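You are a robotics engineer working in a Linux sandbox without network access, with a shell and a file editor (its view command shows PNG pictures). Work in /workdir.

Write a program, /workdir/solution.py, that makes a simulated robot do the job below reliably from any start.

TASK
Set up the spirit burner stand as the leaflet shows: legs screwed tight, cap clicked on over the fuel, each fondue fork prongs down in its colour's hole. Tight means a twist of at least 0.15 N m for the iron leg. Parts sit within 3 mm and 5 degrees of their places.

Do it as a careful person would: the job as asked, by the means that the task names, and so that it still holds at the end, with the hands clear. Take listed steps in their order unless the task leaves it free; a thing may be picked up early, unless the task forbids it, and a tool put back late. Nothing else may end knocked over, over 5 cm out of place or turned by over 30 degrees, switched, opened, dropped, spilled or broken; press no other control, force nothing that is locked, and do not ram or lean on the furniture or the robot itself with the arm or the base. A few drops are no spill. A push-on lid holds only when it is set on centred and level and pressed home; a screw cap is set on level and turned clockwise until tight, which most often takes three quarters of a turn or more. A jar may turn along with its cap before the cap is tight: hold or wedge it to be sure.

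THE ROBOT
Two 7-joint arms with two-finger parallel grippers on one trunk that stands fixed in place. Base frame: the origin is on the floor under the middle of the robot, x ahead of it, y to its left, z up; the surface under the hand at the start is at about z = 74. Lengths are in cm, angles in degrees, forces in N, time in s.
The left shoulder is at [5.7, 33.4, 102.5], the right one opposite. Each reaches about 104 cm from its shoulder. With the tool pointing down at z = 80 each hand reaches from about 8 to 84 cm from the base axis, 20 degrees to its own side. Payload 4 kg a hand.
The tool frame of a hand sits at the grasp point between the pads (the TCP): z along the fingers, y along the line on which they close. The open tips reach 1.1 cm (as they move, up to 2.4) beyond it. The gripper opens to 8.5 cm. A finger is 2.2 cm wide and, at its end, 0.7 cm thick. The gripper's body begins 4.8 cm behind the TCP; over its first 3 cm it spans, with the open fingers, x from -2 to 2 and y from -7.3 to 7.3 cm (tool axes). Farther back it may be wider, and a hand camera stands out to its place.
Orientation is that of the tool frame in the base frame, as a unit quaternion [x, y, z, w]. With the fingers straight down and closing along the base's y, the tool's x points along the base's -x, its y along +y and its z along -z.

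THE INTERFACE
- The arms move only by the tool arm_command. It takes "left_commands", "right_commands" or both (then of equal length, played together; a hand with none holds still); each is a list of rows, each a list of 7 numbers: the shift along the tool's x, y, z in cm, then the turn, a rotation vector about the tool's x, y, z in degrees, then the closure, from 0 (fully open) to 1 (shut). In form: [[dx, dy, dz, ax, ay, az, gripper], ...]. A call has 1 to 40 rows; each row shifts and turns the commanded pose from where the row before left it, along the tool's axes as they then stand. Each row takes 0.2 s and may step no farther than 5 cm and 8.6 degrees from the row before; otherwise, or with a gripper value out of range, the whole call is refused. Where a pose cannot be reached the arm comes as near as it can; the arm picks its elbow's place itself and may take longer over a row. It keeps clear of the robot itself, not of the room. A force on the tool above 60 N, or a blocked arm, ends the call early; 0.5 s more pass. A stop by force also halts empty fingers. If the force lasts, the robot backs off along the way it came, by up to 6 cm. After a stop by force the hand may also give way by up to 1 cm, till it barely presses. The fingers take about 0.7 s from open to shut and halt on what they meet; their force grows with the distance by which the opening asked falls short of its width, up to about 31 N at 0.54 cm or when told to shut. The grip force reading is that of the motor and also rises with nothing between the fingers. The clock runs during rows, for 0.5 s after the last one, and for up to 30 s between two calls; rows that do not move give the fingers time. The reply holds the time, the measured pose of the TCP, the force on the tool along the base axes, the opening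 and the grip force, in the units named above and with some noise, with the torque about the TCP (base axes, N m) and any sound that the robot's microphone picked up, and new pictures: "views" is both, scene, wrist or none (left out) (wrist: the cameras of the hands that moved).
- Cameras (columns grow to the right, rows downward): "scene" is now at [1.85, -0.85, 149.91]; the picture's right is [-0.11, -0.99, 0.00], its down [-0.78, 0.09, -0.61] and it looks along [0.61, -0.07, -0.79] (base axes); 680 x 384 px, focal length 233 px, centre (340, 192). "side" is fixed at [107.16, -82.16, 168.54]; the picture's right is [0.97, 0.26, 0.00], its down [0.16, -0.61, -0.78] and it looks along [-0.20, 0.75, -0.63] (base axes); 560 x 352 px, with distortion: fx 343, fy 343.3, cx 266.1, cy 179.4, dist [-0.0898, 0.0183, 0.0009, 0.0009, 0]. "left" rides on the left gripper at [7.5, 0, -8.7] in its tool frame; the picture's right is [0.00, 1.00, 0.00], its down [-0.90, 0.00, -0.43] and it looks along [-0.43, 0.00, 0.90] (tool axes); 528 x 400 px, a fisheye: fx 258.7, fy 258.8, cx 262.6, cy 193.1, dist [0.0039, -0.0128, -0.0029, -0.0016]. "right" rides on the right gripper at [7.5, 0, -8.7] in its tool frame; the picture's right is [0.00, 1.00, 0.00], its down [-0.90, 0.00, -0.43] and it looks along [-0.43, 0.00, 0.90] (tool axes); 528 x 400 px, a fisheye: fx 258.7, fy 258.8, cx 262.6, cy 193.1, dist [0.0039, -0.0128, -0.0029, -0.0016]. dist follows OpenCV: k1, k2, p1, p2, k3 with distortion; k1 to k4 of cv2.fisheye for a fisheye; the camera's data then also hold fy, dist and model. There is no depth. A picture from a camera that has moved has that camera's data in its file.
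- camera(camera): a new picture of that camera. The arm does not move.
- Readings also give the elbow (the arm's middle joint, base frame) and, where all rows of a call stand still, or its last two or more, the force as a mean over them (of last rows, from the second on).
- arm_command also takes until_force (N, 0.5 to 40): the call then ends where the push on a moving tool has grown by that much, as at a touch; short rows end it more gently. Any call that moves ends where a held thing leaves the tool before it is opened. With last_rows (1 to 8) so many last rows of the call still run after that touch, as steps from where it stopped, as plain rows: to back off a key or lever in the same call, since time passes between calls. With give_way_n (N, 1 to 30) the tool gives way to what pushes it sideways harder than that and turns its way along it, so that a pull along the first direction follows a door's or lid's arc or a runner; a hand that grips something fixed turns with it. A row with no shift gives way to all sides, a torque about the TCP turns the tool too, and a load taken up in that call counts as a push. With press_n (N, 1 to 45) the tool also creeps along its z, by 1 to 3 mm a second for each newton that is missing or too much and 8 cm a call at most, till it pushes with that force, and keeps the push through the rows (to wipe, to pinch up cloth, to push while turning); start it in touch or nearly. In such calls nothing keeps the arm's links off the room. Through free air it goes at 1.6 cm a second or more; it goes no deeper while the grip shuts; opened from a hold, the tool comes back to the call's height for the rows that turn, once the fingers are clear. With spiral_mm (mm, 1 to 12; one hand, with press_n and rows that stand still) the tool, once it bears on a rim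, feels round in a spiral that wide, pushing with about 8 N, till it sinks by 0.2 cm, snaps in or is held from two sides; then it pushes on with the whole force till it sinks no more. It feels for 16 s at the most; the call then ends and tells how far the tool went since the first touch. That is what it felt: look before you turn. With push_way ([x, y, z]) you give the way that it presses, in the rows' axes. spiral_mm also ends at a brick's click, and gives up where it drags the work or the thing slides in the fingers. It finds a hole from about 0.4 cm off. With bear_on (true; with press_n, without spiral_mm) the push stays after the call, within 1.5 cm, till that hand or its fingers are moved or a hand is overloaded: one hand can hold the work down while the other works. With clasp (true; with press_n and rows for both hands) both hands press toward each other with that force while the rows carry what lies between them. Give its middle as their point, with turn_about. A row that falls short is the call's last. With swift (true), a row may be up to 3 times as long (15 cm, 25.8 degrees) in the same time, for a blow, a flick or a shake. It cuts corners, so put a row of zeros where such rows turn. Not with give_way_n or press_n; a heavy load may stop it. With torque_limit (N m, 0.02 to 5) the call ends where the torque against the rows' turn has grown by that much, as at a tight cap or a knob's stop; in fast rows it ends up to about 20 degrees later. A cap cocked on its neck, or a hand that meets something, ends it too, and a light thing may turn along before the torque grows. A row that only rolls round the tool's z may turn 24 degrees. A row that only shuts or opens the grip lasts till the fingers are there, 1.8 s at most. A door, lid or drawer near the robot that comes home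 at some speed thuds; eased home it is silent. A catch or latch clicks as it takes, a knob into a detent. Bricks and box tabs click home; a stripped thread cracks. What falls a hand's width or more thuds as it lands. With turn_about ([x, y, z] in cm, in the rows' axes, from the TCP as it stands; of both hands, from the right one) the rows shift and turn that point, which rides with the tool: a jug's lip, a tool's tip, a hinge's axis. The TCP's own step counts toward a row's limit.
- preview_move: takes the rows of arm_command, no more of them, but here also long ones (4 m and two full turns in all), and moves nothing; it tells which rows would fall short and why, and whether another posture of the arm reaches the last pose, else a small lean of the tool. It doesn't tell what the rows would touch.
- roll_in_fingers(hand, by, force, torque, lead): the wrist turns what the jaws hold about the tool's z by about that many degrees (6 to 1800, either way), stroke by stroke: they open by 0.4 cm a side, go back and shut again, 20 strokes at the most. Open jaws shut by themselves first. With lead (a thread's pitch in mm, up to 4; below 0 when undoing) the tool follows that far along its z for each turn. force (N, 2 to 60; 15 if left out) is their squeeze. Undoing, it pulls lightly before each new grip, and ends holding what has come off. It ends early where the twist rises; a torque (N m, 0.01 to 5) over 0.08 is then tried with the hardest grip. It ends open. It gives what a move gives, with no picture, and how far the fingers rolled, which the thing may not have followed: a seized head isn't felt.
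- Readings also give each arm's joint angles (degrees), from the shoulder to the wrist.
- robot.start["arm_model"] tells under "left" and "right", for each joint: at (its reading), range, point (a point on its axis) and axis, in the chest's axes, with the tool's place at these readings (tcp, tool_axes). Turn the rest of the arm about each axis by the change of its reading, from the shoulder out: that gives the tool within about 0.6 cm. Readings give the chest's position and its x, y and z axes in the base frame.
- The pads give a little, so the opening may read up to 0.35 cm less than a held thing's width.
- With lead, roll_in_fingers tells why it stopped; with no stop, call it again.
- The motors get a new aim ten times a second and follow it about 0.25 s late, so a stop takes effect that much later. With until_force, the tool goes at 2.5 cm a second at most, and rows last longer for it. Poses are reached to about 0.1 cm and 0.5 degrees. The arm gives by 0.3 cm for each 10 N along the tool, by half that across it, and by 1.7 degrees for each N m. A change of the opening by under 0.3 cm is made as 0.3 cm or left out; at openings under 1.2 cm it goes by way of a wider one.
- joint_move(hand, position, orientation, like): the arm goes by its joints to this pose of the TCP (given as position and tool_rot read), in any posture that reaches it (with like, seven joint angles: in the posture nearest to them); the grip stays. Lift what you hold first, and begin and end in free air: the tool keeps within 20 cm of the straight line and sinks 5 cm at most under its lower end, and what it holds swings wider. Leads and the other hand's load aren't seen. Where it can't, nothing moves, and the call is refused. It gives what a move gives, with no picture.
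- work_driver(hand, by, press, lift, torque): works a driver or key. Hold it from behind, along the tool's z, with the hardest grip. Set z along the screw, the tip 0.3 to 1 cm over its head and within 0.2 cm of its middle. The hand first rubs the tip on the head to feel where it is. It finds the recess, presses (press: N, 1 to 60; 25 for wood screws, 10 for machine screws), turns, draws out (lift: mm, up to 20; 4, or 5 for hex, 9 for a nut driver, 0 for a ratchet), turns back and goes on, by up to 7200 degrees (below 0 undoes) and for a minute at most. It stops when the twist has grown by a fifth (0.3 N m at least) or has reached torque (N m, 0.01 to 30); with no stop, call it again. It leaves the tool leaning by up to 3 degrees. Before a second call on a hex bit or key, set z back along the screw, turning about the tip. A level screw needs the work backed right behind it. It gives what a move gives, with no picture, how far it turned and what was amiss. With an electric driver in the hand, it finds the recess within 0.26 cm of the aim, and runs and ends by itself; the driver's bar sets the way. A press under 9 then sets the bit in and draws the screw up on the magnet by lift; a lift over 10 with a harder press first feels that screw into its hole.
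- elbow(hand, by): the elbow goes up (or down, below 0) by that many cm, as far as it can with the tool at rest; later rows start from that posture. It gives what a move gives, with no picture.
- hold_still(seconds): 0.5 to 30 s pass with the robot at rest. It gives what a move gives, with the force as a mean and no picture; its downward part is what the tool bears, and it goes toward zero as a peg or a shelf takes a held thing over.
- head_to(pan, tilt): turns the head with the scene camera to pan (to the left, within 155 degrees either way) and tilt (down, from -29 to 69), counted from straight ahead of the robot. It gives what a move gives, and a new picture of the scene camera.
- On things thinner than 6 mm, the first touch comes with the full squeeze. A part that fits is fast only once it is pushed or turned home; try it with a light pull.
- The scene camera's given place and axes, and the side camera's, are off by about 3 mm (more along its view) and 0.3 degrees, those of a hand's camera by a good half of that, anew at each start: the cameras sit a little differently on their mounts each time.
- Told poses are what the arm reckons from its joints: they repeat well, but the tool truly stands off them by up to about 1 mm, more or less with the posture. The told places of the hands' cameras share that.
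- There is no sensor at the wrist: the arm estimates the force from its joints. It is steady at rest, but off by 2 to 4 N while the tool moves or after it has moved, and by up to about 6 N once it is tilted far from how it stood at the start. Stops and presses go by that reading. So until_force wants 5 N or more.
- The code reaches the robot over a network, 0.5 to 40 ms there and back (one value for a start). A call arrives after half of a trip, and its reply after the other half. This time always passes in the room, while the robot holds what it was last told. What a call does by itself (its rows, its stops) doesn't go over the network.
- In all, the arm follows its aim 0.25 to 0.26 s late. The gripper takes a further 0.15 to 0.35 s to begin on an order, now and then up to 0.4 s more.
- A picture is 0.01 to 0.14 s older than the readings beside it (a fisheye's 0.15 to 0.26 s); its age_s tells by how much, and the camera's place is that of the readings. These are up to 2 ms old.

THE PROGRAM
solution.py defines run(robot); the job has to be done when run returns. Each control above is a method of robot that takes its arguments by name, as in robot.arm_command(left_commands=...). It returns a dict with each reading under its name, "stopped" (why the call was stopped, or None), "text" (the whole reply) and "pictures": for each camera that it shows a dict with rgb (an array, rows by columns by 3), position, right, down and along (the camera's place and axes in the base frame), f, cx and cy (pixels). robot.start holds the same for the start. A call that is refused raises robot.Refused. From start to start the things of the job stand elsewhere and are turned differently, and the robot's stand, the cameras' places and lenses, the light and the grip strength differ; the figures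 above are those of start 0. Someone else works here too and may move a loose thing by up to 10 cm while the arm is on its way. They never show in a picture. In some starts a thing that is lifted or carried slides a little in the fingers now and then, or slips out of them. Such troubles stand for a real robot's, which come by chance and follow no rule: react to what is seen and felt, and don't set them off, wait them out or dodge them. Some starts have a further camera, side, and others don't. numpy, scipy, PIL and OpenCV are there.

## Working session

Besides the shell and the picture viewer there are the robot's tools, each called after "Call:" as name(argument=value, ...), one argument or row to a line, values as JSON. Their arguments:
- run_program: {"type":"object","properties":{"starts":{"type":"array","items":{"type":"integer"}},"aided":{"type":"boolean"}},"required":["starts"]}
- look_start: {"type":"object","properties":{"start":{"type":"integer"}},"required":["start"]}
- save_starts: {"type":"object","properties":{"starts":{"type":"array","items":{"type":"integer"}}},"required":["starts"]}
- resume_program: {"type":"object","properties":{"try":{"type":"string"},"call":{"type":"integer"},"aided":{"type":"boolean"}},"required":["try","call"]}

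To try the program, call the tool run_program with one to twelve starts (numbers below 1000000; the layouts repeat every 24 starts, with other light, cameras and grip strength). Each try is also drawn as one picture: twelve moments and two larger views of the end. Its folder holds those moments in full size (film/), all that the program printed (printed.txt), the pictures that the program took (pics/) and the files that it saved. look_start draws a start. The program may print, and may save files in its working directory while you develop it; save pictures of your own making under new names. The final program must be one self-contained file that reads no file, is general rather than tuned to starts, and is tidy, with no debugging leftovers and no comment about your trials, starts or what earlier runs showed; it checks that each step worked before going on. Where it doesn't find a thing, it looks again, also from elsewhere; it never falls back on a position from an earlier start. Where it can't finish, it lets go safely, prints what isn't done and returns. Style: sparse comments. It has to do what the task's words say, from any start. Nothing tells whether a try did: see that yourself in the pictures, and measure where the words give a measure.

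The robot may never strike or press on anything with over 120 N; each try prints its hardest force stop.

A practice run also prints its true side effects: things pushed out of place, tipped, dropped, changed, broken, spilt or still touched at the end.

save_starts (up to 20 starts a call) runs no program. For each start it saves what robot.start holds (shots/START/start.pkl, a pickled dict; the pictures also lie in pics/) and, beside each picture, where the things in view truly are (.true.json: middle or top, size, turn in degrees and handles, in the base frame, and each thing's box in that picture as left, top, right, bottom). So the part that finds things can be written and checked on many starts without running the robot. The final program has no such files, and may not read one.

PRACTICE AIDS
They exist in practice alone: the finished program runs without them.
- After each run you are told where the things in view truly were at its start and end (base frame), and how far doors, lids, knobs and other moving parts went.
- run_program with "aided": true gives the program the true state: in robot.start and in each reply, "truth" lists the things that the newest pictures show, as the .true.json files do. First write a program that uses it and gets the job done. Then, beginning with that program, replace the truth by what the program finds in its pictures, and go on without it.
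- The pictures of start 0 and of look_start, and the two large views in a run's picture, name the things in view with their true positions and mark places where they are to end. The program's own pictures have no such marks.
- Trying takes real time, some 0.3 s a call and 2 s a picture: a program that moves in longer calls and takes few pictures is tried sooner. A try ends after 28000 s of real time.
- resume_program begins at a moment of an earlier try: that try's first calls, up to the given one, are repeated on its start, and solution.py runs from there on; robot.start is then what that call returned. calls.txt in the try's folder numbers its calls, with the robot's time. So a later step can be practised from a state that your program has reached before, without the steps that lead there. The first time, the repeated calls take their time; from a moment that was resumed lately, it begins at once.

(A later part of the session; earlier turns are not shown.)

```bash
cd /workdir && wc -l src/*.py && cat mk.sh && cat src/a_base.py src/b_arm.py
```

```text
   110 src/a_base.py
    65 src/b_arm.py
   204 src/c_view.py
    99 src/c_wpaint.py
   108 src/d_solid.py
   406 src/e_parts.py
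   220 src/f_plan.py
   157 src/g_arm.py
   122 src/h_sight.py
   212 src/i_choice.py
    73 src/j_finder.py
   123 src/k_handler.py
   206 src/l_job.py
     4 src/z_run.py
  2109 total
#!/bin/bash
# mk.sh [steps] [run call done]: with run, the world is rebuilt as logged before that call
cd /workdir; cat src/[a-y]_*.py > solution.py; echo -e "\n\nSTEPS = ${1:-12}" >> solution.py
if [ -n "$2" ]; then python - $2 $3 $4 >> solution.py <<'PY'
from vw import *
r=[r for r in records(sys.argv[1]) if r['n']<=int(sys.argv[2])][-1]
m=json.loads(json.dumps(start(0)['arm_model'],default=lambda a:np.asarray(a).tolist()))
print('RESUME =',dict(world={k:(v[0].tolist(),v[1].tolist()) for k,v in r['world'].items()},done=int(sys.argv[3]),model=m))
PY
else echo "RESUME = None" >> solution.py; fi
cat dev_log.py >> solution.py; python -c "import ast;ast.parse(open('solution.py').read())"
"""Sets up the spirit burner stand: cup, fuel, cap, legs, pot ring, caquelon, forks."""
import copy
import itertools

import cv2
import numpy as np
from scipy import ndimage
from scipy.sparse.csgraph import dijkstra
from scipy.spatial.transform import Rotation

X, Y, UP = np.eye(3)
DOWN = np.diag([-1.0, 1.0, -1.0])
HANDS = ("left", "right")
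TABLE = 74.0


def vec(*values):
    return np.array(values, float)


def norm(v):
    return np.linalg.norm(v, axis=-1)


def unit(v):
    v = np.asarray(v, float)
    return v / np.maximum(norm(v), 1e-9)[..., None]


def turn(axis, degrees):
    return Rotation.from_rotvec(unit(axis) * np.radians(degrees)).as_matrix()


def heading(degrees):
    a = np.radians(degrees)
    return np.stack([np.cos(a), np.sin(a), 0 * a], -1)


def bearing(v):
    return np.degrees(np.arctan2(v[1], v[0]))


def wrap(degrees, period=360.0):
    return (degrees + period / 2) % period - period / 2


def between(a, b):
    return np.degrees(np.arccos(np.clip(unit(a) @ unit(b), -1, 1)))


def at_height(p, z):
    return vec(p[0], p[1], z)


def align(a, b):
    """The shortest turn that takes direction a to direction b."""
    axis = np.cross(a, b)
    return turn(axis if norm(axis) > 1e-9 else np.cross(a, [0.6, 0.8, 0.01]), between(a, b))


class Pose:
    def __init__(self, p, R=np.eye(3)):
        self.p, self.R = np.array(p, float), np.array(R, float)

    def __matmul__(self, other):
        if isinstance(other, Pose):
            return Pose(self.p + self.R @ other.p, self.R @ other.R)
        return self.p + np.asarray(other, float) @ self.R.T

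    def __add__(self, shift):
        return Pose(self.p + shift, self.R)

    def inverse(self):
        return Pose(-self.R.T @ self.p, self.R.T)

    def back(self, distance):
        return self + -distance * self.z

    def about(self, point, R):
        return Pose(point + R @ (self.p - point), R @ self.R)

    def twist_to(self, other):
        return Rotation.from_matrix(self.R.T @ other.R).as_rotvec(degrees=True)

    def toward(self, other, part):
        R = Rotation.from_rotvec(self.twist_to(other) * part, degrees=True).as_matrix()
        return Pose(self.p + (other.p - self.p) * part, self.R @ R)

    @property
    def z(self):
        return self.R[:, 2]

    @property
    def yaw(self):
        return bearing(self.R[:, 0])


def flat(p, yaw=0.0):
    return Pose(p, turn(UP, yaw))


def tool_axes(yaw, tilt=0.0):
    """Fingers down, the camera looking toward yaw; tilt swings the fingers that way too."""
    return turn(UP, yaw) @ turn(Y, -tilt) @ DOWN


class Failed(Exception):
    pass


class Kinematics:
    """The arm's chain, reckoned from its straight posture."""

    def __init__(self, model, chest):
        self.low, self.high = np.array(model["range"], float).T
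        self.axes = unit(model["axis"]) @ chest.R.T
        self.points = chest @ model["point"]
        self.tcp = chest @ model["tcp"]
        self.tool = Rotation.from_matrix(chest.R @ np.array(model["tool_axes"]).T).as_matrix()
        points, axes, tcp, tool = self.forward(-np.array([model["at"]], float))
        self.points, self.axes, self.tcp, self.tool = points[0], axes[0], tcp[0], tool[0]
        self.wrist_in_tool = self.tool.T @ (self.points[5] - self.tcp)
        a, b = self.axes[4], self.axes[5]
        self.wrist_frame = np.array([unit(np.cross(b, a)), unit(np.cross(a, np.cross(b, a))), a]).T

    def chain(self, q):
        R = np.broadcast_to(np.eye(3), (len(q), 3, 3))
        t = np.zeros((len(q), 3))
        points, axes = [], []
        for j in range(q.shape[1]):
            points.append(t + R @ self.points[j])
            axes.append(R @ self.axes[j])
            R = R @ Rotation.from_rotvec(np.radians(q[:, j, None]) * self.axes[j]).as_matrix()
            t = points[-1] - R @ self.points[j]
        return np.stack(points, 1), np.stack(axes, 1), t, R

    def forward(self, q):
        points, axes, t, R = self.chain(q)
        return points, axes, t + R @ self.tcp, R @ self.tool

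    def inverse(self, p, R, swivel, flip):
        """Joint angles for many poses at a given third joint and wrist side, and which exist."""
        wrist = p + R @ self.wrist_in_tool
        d = wrist - self.points[1]
        upper, fore = norm(self.points[3] - self.points[1]), norm(self.points[5] - self.points[3])
        span = np.clip(norm(d), 20, upper + fore - 0.2)
        bend = np.arccos((span ** 2 - upper ** 2 - fore ** 2) / (2 * upper * fore))
        q = np.zeros((len(p), 4))
        q[:, 2], q[:, 3] = swivel, np.degrees(bend)
        _, _, t, F = self.chain(q)
        w = t + F @ self.points[5] - self.points[1]
        lean = np.arccos(np.clip(d[:, 2] / np.hypot(w[:, 0], w[:, 2]), -1, 1))
        q[:, 1] = np.degrees(lean - np.arctan2(w[:, 0], w[:, 2]))
        out = np.arctan2(w[:, 1], np.hypot(w[:, 0], w[:, 2]) * np.sin(lean))
        q[:, 0] = np.degrees(np.arctan2(d[:, 1], d[:, 0]) - out) * np.sign(self.axes[0, 2])
        free = [0, 1, 3]
        for _ in range(5):
            points, axes, t, F = self.chain(q)
            w = t + F @ self.points[5]
            miss = wrist - w
            J = np.cross(axes[:, free], w[:, None] - points[:, free])
            step = np.linalg.solve(J @ J.transpose(0, 2, 1) + 0.5 * np.eye(3), J @ miss[..., None])
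            q[:, free] += np.clip(np.degrees(step[..., 0]), -10, 10)
        M = self.wrist_frame.T @ F.transpose(0, 2, 1) @ R @ self.tool.T @ self.wrist_frame
        side = np.where(flip, -1.0, 1.0)
        rest = np.degrees([np.arctan2(side * M[:, 1, 2], side * M[:, 0, 2]),
                           side * np.arccos(np.clip(M[:, 2, 2], -1, 1)),
                           np.arctan2(side * M[:, 2, 1], -side * M[:, 2, 0])]).T
        q = wrap(np.c_[q, rest])
        return q, norm(miss) < 0.3

    def margin(self, q):
        return np.minimum(q - self.low, self.high - q)
```

```bash
cd /workdir && cat src/c_view.py src/c_wpaint.py src/d_solid.py
```

```text
MOUNT = Pose([7.505, 0, -8.74], np.array([[0, 1, 0], [-0.9028, 0, -0.43], [-0.43, 0, 0.9028]]).T)
MOUNT.R = Rotation.from_matrix(MOUNT.R).as_matrix()


def finger_tip(opening):
    """How far the finger tips reach beyond the TCP."""
    return np.interp(opening, [0, 1.7, 3.4, 5.1, 6.8, 8.5], [2.42, 2.42, 2.3, 2.06, 1.67, 1.1])


def box_edges(low, high, count=7):
    grid = np.array(list(itertools.product(np.linspace(0, 1, count), repeat=3)))
    grid = grid[((grid == 0) | (grid == 1)).sum(1) >= 2]
    return np.array(low) + grid * (np.array(high) - np.array(low))


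class View:
    """One picture with its camera's geometry; a hand's view knows the tool's pose too."""

    def __init__(self, picture, mount=MOUNT, opening=None):
        self.rgb = np.asarray(picture["rgb"], np.float32)[..., :3]
        axes = np.array([picture["right"], picture["down"], picture["along"]], float).T
        self.pose = Pose(picture["position"], Rotation.from_matrix(axes).as_matrix())
        self.focal = vec(picture["f"], picture.get("fy", picture["f"]))
        self.centre = vec(picture["cx"], picture["cy"])
        self.lens = picture["dist"] if picture.get("model") == "fisheye" else None
        self.free = np.zeros(self.rgb.shape[:2], np.uint8)
        self.free[2:-2, 2:-2] = 1
        self.tool = None
        if self.lens is not None:
            rows, columns = np.indices(self.free.shape)
            self.free[np.hypot(columns - self.centre[0], rows - self.centre[1]) > 262] = 0
            self.tool = self.pose @ MOUNT.inverse()
            self.pose = self.tool @ mount
            if opening is not None:
                self.hide_gripper(opening)

    def bent(self, angle):
        return angle * np.polyval([*self.lens[::-1], 1], angle * angle)

    def project(self, points):
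        local = (np.asarray(points, float) - self.pose.p) @ self.pose.R
        if self.lens is None:
            return self.centre + self.focal * local[..., :2] / np.maximum(local[..., 2:], 1e-3)
        off = norm(local[..., :2]) + 1e-12
        angle = np.minimum(np.arctan2(off, local[..., 2]), 1.6)
        return self.centre + self.focal * local[..., :2] * (self.bent(angle) / off)[..., None]

    def rays(self, pixels):
        off = (np.asarray(pixels, float) - self.centre) / self.focal
        if self.lens is None:
            return unit(np.concatenate([off, np.ones_like(off[..., :1])], -1)) @ self.pose.R.T
        angle = radius = norm(off)[..., None] + 1e-9
        for _ in range(8):
            angle = angle * radius / self.bent(angle)
        return np.concatenate([off / radius * np.sin(angle), np.cos(angle)], -1) @ self.pose.R.T

    def on_level(self, pixels, z):
        rays = self.rays(pixels)
        return self.pose.p + rays * (z - self.pose.p[2]) / np.minimum(rays[..., 2:], -1e-3)

    def sample(self, image, pixels):
        grid = np.clip(pixels, -9, 9999).astype(np.float32)
        shape = grid.shape[:-1]
        grid = grid.reshape(-1, shape[-1], 2)
        values = cv2.remap(image, grid[..., 0], grid[..., 1], cv2.INTER_LINEAR)
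        return values.reshape(shape + image.shape[2:])

    def sees(self, pixels):
        return self.sample(self.free, pixels) > 0

    def hide(self, points, border=3):
        hull = cv2.convexHull(np.round(self.project(points)).astype(np.int32).clip(-3000, 3000))
        cv2.fillConvexPoly(self.free, hull, 0)
        cv2.polylines(self.free, [hull], True, 0, 2 * border + 1)

    def hide_gripper(self, opening):
        half, tip = opening / 2, finger_tip(opening)
        root = box_edges([-1.95, 0.6, -8], [1.95, 2.0, -7.5])
        knuckle = box_edges([-1.95, half + 0.3, tip - 5.2], [1.95, half + 1.4, tip - 4.1])
        link = box_edges([-1.4, half + 1, tip - 5.6], [1.4, half + 3.2, tip - 4.2])
        parts = (box_edges([-1.1, half, tip - 3.8], [1.1, half + 0.8, tip]),
                 box_edges([-0.7, half + 0.5, tip - 4.5], [0.8, half + 1.5, tip - 0.9]),
                 np.r_[root, knuckle], np.r_[root + [0, 4.5, 0], link], np.r_[root, link],
                 box_edges([-1.7, 0, -8], [1.7, 2.6, -4.8]))
        for part, side in itertools.product(parts, (1, -1)):
            self.hide(self.tool @ (part * [1, side, 1]))


BRIGHT = vec(1, 1, 1) / 3
DARK = -BRIGHT


def edge(points, tangent, outward, tone):
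    """Edge samples, one row each; a tone, or either of two, weighs the colours so that the inside is higher."""
    return np.hstack(np.broadcast_arrays(np.asarray(points, float), tangent, outward, *np.resize(tone, (2, 3))))


def moved(edges, pose):
    return np.c_[pose @ edges[:, :3], edges[:, 3:6] @ pose.R.T, edges[:, 6:9] @ pose.R.T, edges[:, 9:]]


def segment(a, b, outward, tone, spacing=0.4):
    a, b = np.array(a, float), np.array(b, float)
    parts = np.linspace(0, 1, max(2, int(norm(b - a) / spacing) + 1))[:, None]
    return edge(a + parts * (b - a), unit(b - a), outward, tone)


def circle(radius, z, tone, centre=(0, 0), count=72, inward=False):
    out = heading(np.arange(count) * 360 / count)
    return edge(vec(*centre, z) + radius * out, np.cross(UP, out), -out if inward else out, tone)


def facing(edges, eye):
    """The cosine between each edge's outward way and the way to the eye."""
    return (unit(eye - edges[:, :3]) * edges[:, 6:9]).sum(1)


def wall(top, depth, eye):
    """The outline of a wall below its top edge: its foot where it faces the eye."""
    edges = top.copy()
    edges[facing(top, eye) > 0, 2] -= depth
    return edges


def wire(a, b, width, eye, spacing=0.3):
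    """A thin shiny line, lighter or darker than what is behind it; it has no tone."""
    return segment(a, b, width * unit(np.cross(np.subtract(b, a), eye - np.array(a))), (0, 0, 0), spacing)


def edge_profiles(view, edges, pose, reach):
    """How sharply the tone falls outward across each edge, within reach pixels of it."""
    points = pose @ edges[:, :3]
    pixels = view.project(points)
    along = unit(view.project(points + 0.01 * edges[:, 3:6] @ pose.R.T) - pixels)
    normal = along[:, ::-1] * [1, -1]
    out = 100 * (normal * (view.project(points + 0.01 * edges[:, 6:9] @ pose.R.T) - pixels)).sum(1)
    normal *= np.where(out < 0, -1, 1)[:, None]
    steps = np.arange(-reach - 3, reach + 3.1, 0.5)
    track = pixels[:, None] + steps[:, None] * normal[:, None]

    def across(track, along):
        return sum(view.sample(view.rgb, track + k * along[:, None]) for k in (-1, 0, 1)) / 3

    colours = across(track, along)
    tones = colours @ np.stack([edges[:, 9:12], edges[:, 12:15]], -1)
    fall = -5 * ndimage.gaussian_filter1d(tones, 1.6, axis=1, order=1, mode="nearest").min(2)
    thin = np.flatnonzero(~edges[:, 9:12].any(1))
    if len(thin):
        aside = (np.maximum(np.abs(out[thin]), 1.6)[:, None] * normal[thin])[:, None]
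        left, right = (across(track[thin] + k * aside, along[thin]) for k in (1, -1))
        odd = np.minimum(norm(colours[thin] - left), norm(colours[thin] - right)) - norm(left - right) / 2
        width = np.clip(np.median(np.abs(out[thin])) * 0.6, 1, 5)
        fall[thin] = ndimage.gaussian_filter1d(np.maximum(odd, 0), width, axis=1, mode="nearest")
    level = ndimage.uniform_filter1d(colours.mean(2), 11, axis=1)
    fall = fall / (level + 25) * view.sees(track)
    return pixels, normal, steps[6:-6], fall[:, 6:-6], view.sees(pixels)


def nudged(pose, x, frame):
    """The pose shifted (cm) and turned (degrees) along the axes of a frame and about its origin."""
    return pose.about(frame.p, Rotation.from_rotvec(frame.R @ x[3:6], degrees=True).as_matrix()) + frame.R @ x[:3]


class Fit:
    """Moves a model until its edges lie on those in the views; slack is the spread allowed in the frame."""

    def __init__(self, views, outline, pose, slack, reaches, frame, in_sight=None):
        spread = np.maximum(np.r_[slack, 0.2], 1e-5)
        x = np.zeros(7)
        self.pose, self.shift, self.spread = pose, x[:6], spread[:6]
        for reach in reaches:
            rows = [self.measure(view, outline, pose, x, frame, reach, in_sight) for view in views]
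            J, miss, weight, self.edges = (np.concatenate(part) for part in zip(*rows))
            self.count = len(miss)
            if self.count < 12:
                self.score = 0.0
                return
            step = np.zeros(7)
            for scale in np.geomspace(max(reach / 2, 0.6), max(reach / 6, 0.45), 7):
                w = weight / (1 + ((miss - J @ step) / scale) ** 2) ** 2
                H = J.T @ (J * w[:, None]) + np.diag(spread ** -2.0)
                step = np.linalg.solve(H, J.T @ (w * miss) - x / spread ** 2)
            x = x + step
            self.found = (np.abs(miss - J @ step) < 1.0) & (weight > 0.15)
            self.pose, self.score = nudged(pose, x, frame), self.found.mean()
            self.shift, self.spread = x[:6], np.sqrt(np.diag(np.linalg.inv(H)))[:6]

    @staticmethod
    def measure(view, outline, start, x, frame, reach, in_sight):
        pose = nudged(start, x, frame)
        edges = outline(pose.inverse() @ view.pose.p)
        pixels, normal, steps, fall, seen = edge_profiles(view, edges, pose, reach)
        if in_sight is not None:
            seen &= in_sight(pose @ edges[:, :3], view.pose.p)
        peaks = np.where((fall[:, 1:-1] >= fall[:, :-2]) & (fall[:, 1:-1] > fall[:, 2:]), fall[:, 1:-1], 0)
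        best = 1 + np.argmax(peaks / (1 + (steps[1:-1] / reach) ** 2), 1)
        row = np.arange(len(edges))
        a, b, c = fall[row, best - 1], fall[row, best], fall[row, best + 1]
        miss = steps[best] + np.clip(0.25 * (a - c) / np.minimum(a - 2 * b + c, -1e-9), -0.3, 0.3) - x[6]
        strength = np.maximum(peaks[row, best - 1], 0)
        J = [((view.project(nudged(start, x + 0.01 * d, frame) @ edges[:, :3]) - pixels) * normal).sum(1) * 100
             for d in np.eye(7)[:6]]
        weight = strength ** 2 / (strength ** 2 + 0.1 ** 2)
        return np.c_[np.array(J).T, np.ones(len(edges))][seen], miss[seen], weight[seen], edges[seen]


# Ranges of log(red / green), log(blue / green) and log brightness, all relative to the table top.
PAINTS = {
    "wood": ((-0.07, 0.07), (-0.07, 0.05), (-0.5, 0.3)),
    "ground": ((-0.08, 0.2), (-0.2, 0.06), (-0.65, 0.3)),
    "cork": ((0.07, 0.22), (-0.11, 0.05), (-0.9, -0.28)),
    "pine": ((-0.03, 0.09), (-0.24, -0.12), (-0.5, 0.15)),
    "copper": ((0.28, 1.3), (-0.9, -0.08), (-2.4, -0.2)),
    "gel": ((-1.2, -0.35), (0.18, 0.48), (-0.7, 0.3)),
    "grey": ((-0.22, -0.04), (0.1, 0.3), (-0.75, 0.4)),
    "iron": ((-0.25, 0.2), (-0.3, 0.35), (-3.5, -0.85)),
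    "hole": ((-0.3, 0.3), (-0.3, 0.35), (-3.5, -0.6)),
    "brass": ((-0.06, 0.3), (-1.3, -0.27), (-1.4, 0.15)),
    "orange": ((0.2, 0.6), (-0.8, -0.18), (-0.9, 0.15)),
    "cream": ((-0.14, -0.03), (-0.03, 0.1), (-0.5, 0.35)),
    "red": ((0.38, 1.2), (-0.12, 0.2), (-1.3, 0.0)),
    "yellow": ((-0.15, 0.15), (-1.4, -0.35), (-0.8, 0.25)),
    "green": ((-0.9, -0.28), (-0.6, -0.12), (-1.3, 0.05)),
    "blue": ((-0.55, -0.15), (0.4, 0.85), (-1.2, 0.05)),
}


def patch(paint, points, normals=(0, 0, 0)):
    """Points of one paint; with normals they count only where they face the eye."""
    points = np.array(points, float).reshape(-1, 3)
    return paint, points, np.broadcast_to(np.array(normals, float), points.shape)


def around(radius, z, count=12, centre=(0, 0)):
    return vec(*centre, z) + radius * heading(np.arange(count) * 360 / count)


def lattice(xs, ys, zs):
    return np.stack(np.meshgrid(xs, ys, zs), -1).reshape(-1, 3).astype(float)


class Painted:
    """A view as maps of how well each pixel matches each paint."""

    def __init__(self, view, table_colour):
        self.view, self.maps = view, {}
        logs = np.log((view.rgb + 10) / (table_colour + 10)).astype(np.float32)
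        self.shades = (logs[..., 0] - logs[..., 1], logs[..., 2] - logs[..., 1], logs.mean(2))

    def map(self, paint):
        if paint not in self.maps:
            off = sum((np.maximum(np.maximum(low - shade, shade - high), 0) / soft) ** 2
                      for shade, (low, high), soft in zip(self.shades, PAINTS[paint], (0.06, 0.06, 0.2)))
            self.maps[paint] = np.exp(-off).astype(np.float32)
        return self.maps[paint]

    def match(self, patches, stance, spots):
        """How well the patches agree with the picture at each spot: rows of x, y and yaw."""
        R = Rotation.from_rotvec(spots[:, 2:] * UP, degrees=True).as_matrix() @ stance.R
        p = np.c_[spots[:, :2], 0 * spots[:, 0]] + stance.p[2] * UP
        p += Rotation.from_rotvec(spots[:, 2:] * UP, degrees=True).apply(stance.p * [1, 1, 0])
        doubt = np.zeros(len(spots))
        for paint, points, normals in patches:
            points = p[:, None] + points @ R.transpose(0, 2, 1)
            faces = ((self.view.pose.p - points) * (normals @ R.transpose(0, 2, 1))).sum(-1) >= 0
            pixels = self.view.project(points)
            seen = faces & self.view.sees(pixels)
            hits = (self.view.sample(self.map(paint), pixels) * seen).sum(1)
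            doubt += (faces.sum(1) + 0.1) / (hits + 0.35 * (faces & ~seen).sum(1) + 0.01)
        return len(patches) / doubt

    def search(self, look, low, high, count=1):
        """The best matches within the corners low and high, as pairs of a score and a pose."""
        stance = Pose(-look.pivot * [1, 1, 0]) @ look.stance
        step = max(look.step, np.sqrt(np.prod(high - low) / 30000))
        spots = lattice(np.arange(low[0], high[0], step), np.arange(low[1], high[1], step), [0])
        score = self.match(look.keys, stance, spots)
        spots = spots[[i for i in np.argsort(-score)[:500] if score[i] > 0.35]]
        if not len(spots):
            return []
        yaws = np.arange(0, look.period, look.turn)
        spots = (spots[:, None] + yaws[:, None] * UP).reshape(-1, 3)
        patches, found = look.keys + look.patches, []
        score = self.match(patches, stance, spots)
        for _ in range(count + 2):
            best = spots[np.argmax(score)]
            score[norm(spots[:, :2] - best[:2]) < 2.5] = 0
            for scale in (0.4, 0.2):
                near = np.arange(-3, 4) * scale
                trials = best + lattice(near * step, near * step, near * look.turn * (len(yaws) > 1))
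                fine = self.match(patches, stance, trials)
                best = np.average(trials, 0, np.exp((fine - fine.max()) * 80))
            found.append((fine.max(), flat([*best[:2], 0], best[2]) @ stance))
        return sorted(found, key=lambda pair: -pair[0])


class Look:
    """How a thing is painted in one stance; the keys look the same at any yaw about the pivot."""

    def __init__(self, keys, patches=(), stance=flat([0, 0, TABLE]), pivot=(0, 0, 0), period=360, turn=10, step=0.6):
        self.keys, self.patches, self.stance = list(keys), list(patches), stance
        self.pivot = stance @ pivot
        self.period, self.turn, self.step = period if patches else turn, turn, step


class Solid:
    """A box, or an upright drum, in the frame of its thing."""

    def __init__(self, low, high, drum=False, bevel=0.0, R=np.eye(3)):
        low, high = np.array(low, float), np.array(high, float)
        self.frame = Pose(R @ (low + high) / 2, R)
        self.half, self.drum, self.bevel = (high - low) / 2, drum, bevel

    def distance(self, pose, points):
        q = np.abs((pose @ self.frame).inverse() @ points)
        if self.drum:
            q = np.stack([np.hypot(q[..., 0], q[..., 1]), q[..., 2]], -1) - self.half[1:]
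        else:
            q = q - self.half
        return norm(np.maximum(q, 0)) + np.minimum(q.max(-1), 0)

    def crossing(self, pose, points, eye):
        """Whether the line from the eye meets it before, and behind, each point."""
        local = (pose @ self.frame).inverse()
        a = local @ points
        d = unit(local @ eye - a) + 1e-9
        ends = np.sort([(-self.half - a) / d, (self.half - a) / d], 0)
        if self.drum:
            A, B = (d[:, :2] ** 2).sum(1), (a * d)[:, :2].sum(1)
            root = np.sqrt(np.maximum(B * B - A * ((a[:, :2] ** 2).sum(1) - self.half[0] ** 2), 0))
            ends[:, :, :2] = np.array([(-B - root) / A, (-B + root) / A])[..., None]
        enter, leave = ends[0].max(1), ends[1].min(1)
        met = leave > enter + 0.02
        return met & (leave > 0.15), met & (enter < -0.15)

    def skin(self):
        """Points on its edges, 2 cm apart at the most."""
        steps = [np.linspace(-h, h, int(h) + 2) for h in self.half]
        if self.drum:
            ring = self.half[0] * heading(np.linspace(0, 360, int(3 * self.half[0]) + 4, endpoint=False))
            return self.frame @ np.concatenate([ring + z * UP for z in steps[2]])
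        grid = np.array(list(itertools.product(*steps)))
        return self.frame @ grid[np.isclose(np.abs(grid), self.half).sum(1) >= 2]

    def outline(self, eye, tone, spacing=0.3):
        eye, core = self.frame.inverse() @ eye, self.half - self.bevel
        corners, lines = [], []
        if self.drum:
            out = heading(np.linspace(0, 360, int(2 * np.pi * core[0] / spacing) + 8, endpoint=False))
            corners = [(out * core[0] + end * core[2], np.cross(UP, out), out, end) for end in (UP, -UP)]
            if norm(eye[:2]) > self.half[0]:
                spread = np.degrees(np.arccos(self.half[0] / norm(eye[:2])))
                for side in heading(bearing(eye) + vec(spread, -spread)):
                    middle, rise = side * self.half[0], UP * max(core[2] - 0.15, 0)
                    lines.append(segment(middle - rise, middle + rise + 1e-3 * UP, side, tone, spacing))
        else:
            for axis, s, t in itertools.product(range(3), (1, -1), (1, -1)):
                along, a, b = np.roll(np.eye(3), -axis, 0) * [[1], [s], [t]]
                steps = np.linspace(-1, 1, int(2 * core[axis] / spacing) + 3)[1:-1, None]
                corners.append(((a + b + steps * along) * core, along, a, b))
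        for points, along, a, b in corners:
            to_a, to_b = (((eye - points) * n).sum(1, keepdims=True) for n in (a, b))
            out = unit(np.abs(to_b) * a + np.abs(to_a) * b)
            lines.append(edge(points + self.bevel * out, along, out, tone)[(to_a * to_b < 0)[:, 0]])
        return moved(np.concatenate(lines), self.frame)


def drum(radius, bottom, top, centre=(0, 0), bevel=0.0):
    x, y = centre
    return Solid([x - radius, y - radius, bottom], [x + radius, y + radius, top], True, bevel)


HERE = Pose([0, 0, 0])


def unhidden(edges, eye, solids):
    for solid in solids:
        edges = edges[~solid.crossing(HERE, edges[:, :3], eye)[0]]
    return edges


class Lathe:
    """A turned shape: rows of radius and height from the foot upward."""

    def __init__(self, *profile):
        self.profile = np.array([(0, profile[0][1]), *profile, (0, profile[-1][1])], float)

    def first_met(self, points, ways):
        """The height at which each ray first runs into the shape, or -1."""
        track = points[:, None] + np.linspace(0.12, 10, 100)[:, None] * ways[:, None]
        radii = np.interp(track[..., 2], self.profile[:, 1], self.profile[:, 0], 0, 0)
        inside = norm(track[..., :2]) < radii - 0.02
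        return np.where(inside.any(1), track[np.arange(len(track)), inside.argmax(1), 2], -1)

    def outline(self, eye, tone, spacing=0.2):
        """Its visible outline, and the height of what lies behind each edge."""
        lines, slopes = [], unit(np.diff(self.profile, axis=0))
        for (r, z), (next_r, next_z), (dr, dz) in zip(self.profile, self.profile[1:], slopes):
            cosine = (r + dr / dz * (eye[2] - z)) / norm(eye[:2]) if dz > 0 else 1
            for side in heading(bearing(eye) + np.degrees(np.arccos(cosine)) * vec(1, -1)) if abs(cosine) < 1 else ():
                lines.append(segment(side * r + z * UP, side * next_r + next_z * UP, side * dz - dr * UP, tone, spacing)[1:-1])
        for (r, z), below, above in zip(self.profile[1:], slopes, slopes[1:]):
            rim = circle(r, z, tone, count=int(2 * np.pi * r / spacing) + 8)
            a, b = (rim[:, 6:9] * dz - dr * UP for dr, dz in (below, above))
            to_a, to_b = (((eye - rim[:, :3]) * n).sum(1, keepdims=True) for n in (a, b))
            rim[:, 6:9] = unit(np.abs(to_b) * a + np.abs(to_a) * b)
            lines.append(rim[(to_a * to_b < 0)[:, 0] & (below[0] * above[1] > below[1] * above[0])])
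        edges = np.concatenate(lines)
        ways = unit(eye - edges[:, :3])
        seen = self.first_met(edges[:, :3], ways) < 0
        return edges[seen], self.first_met(edges[seen, :3], -ways[seen])
```

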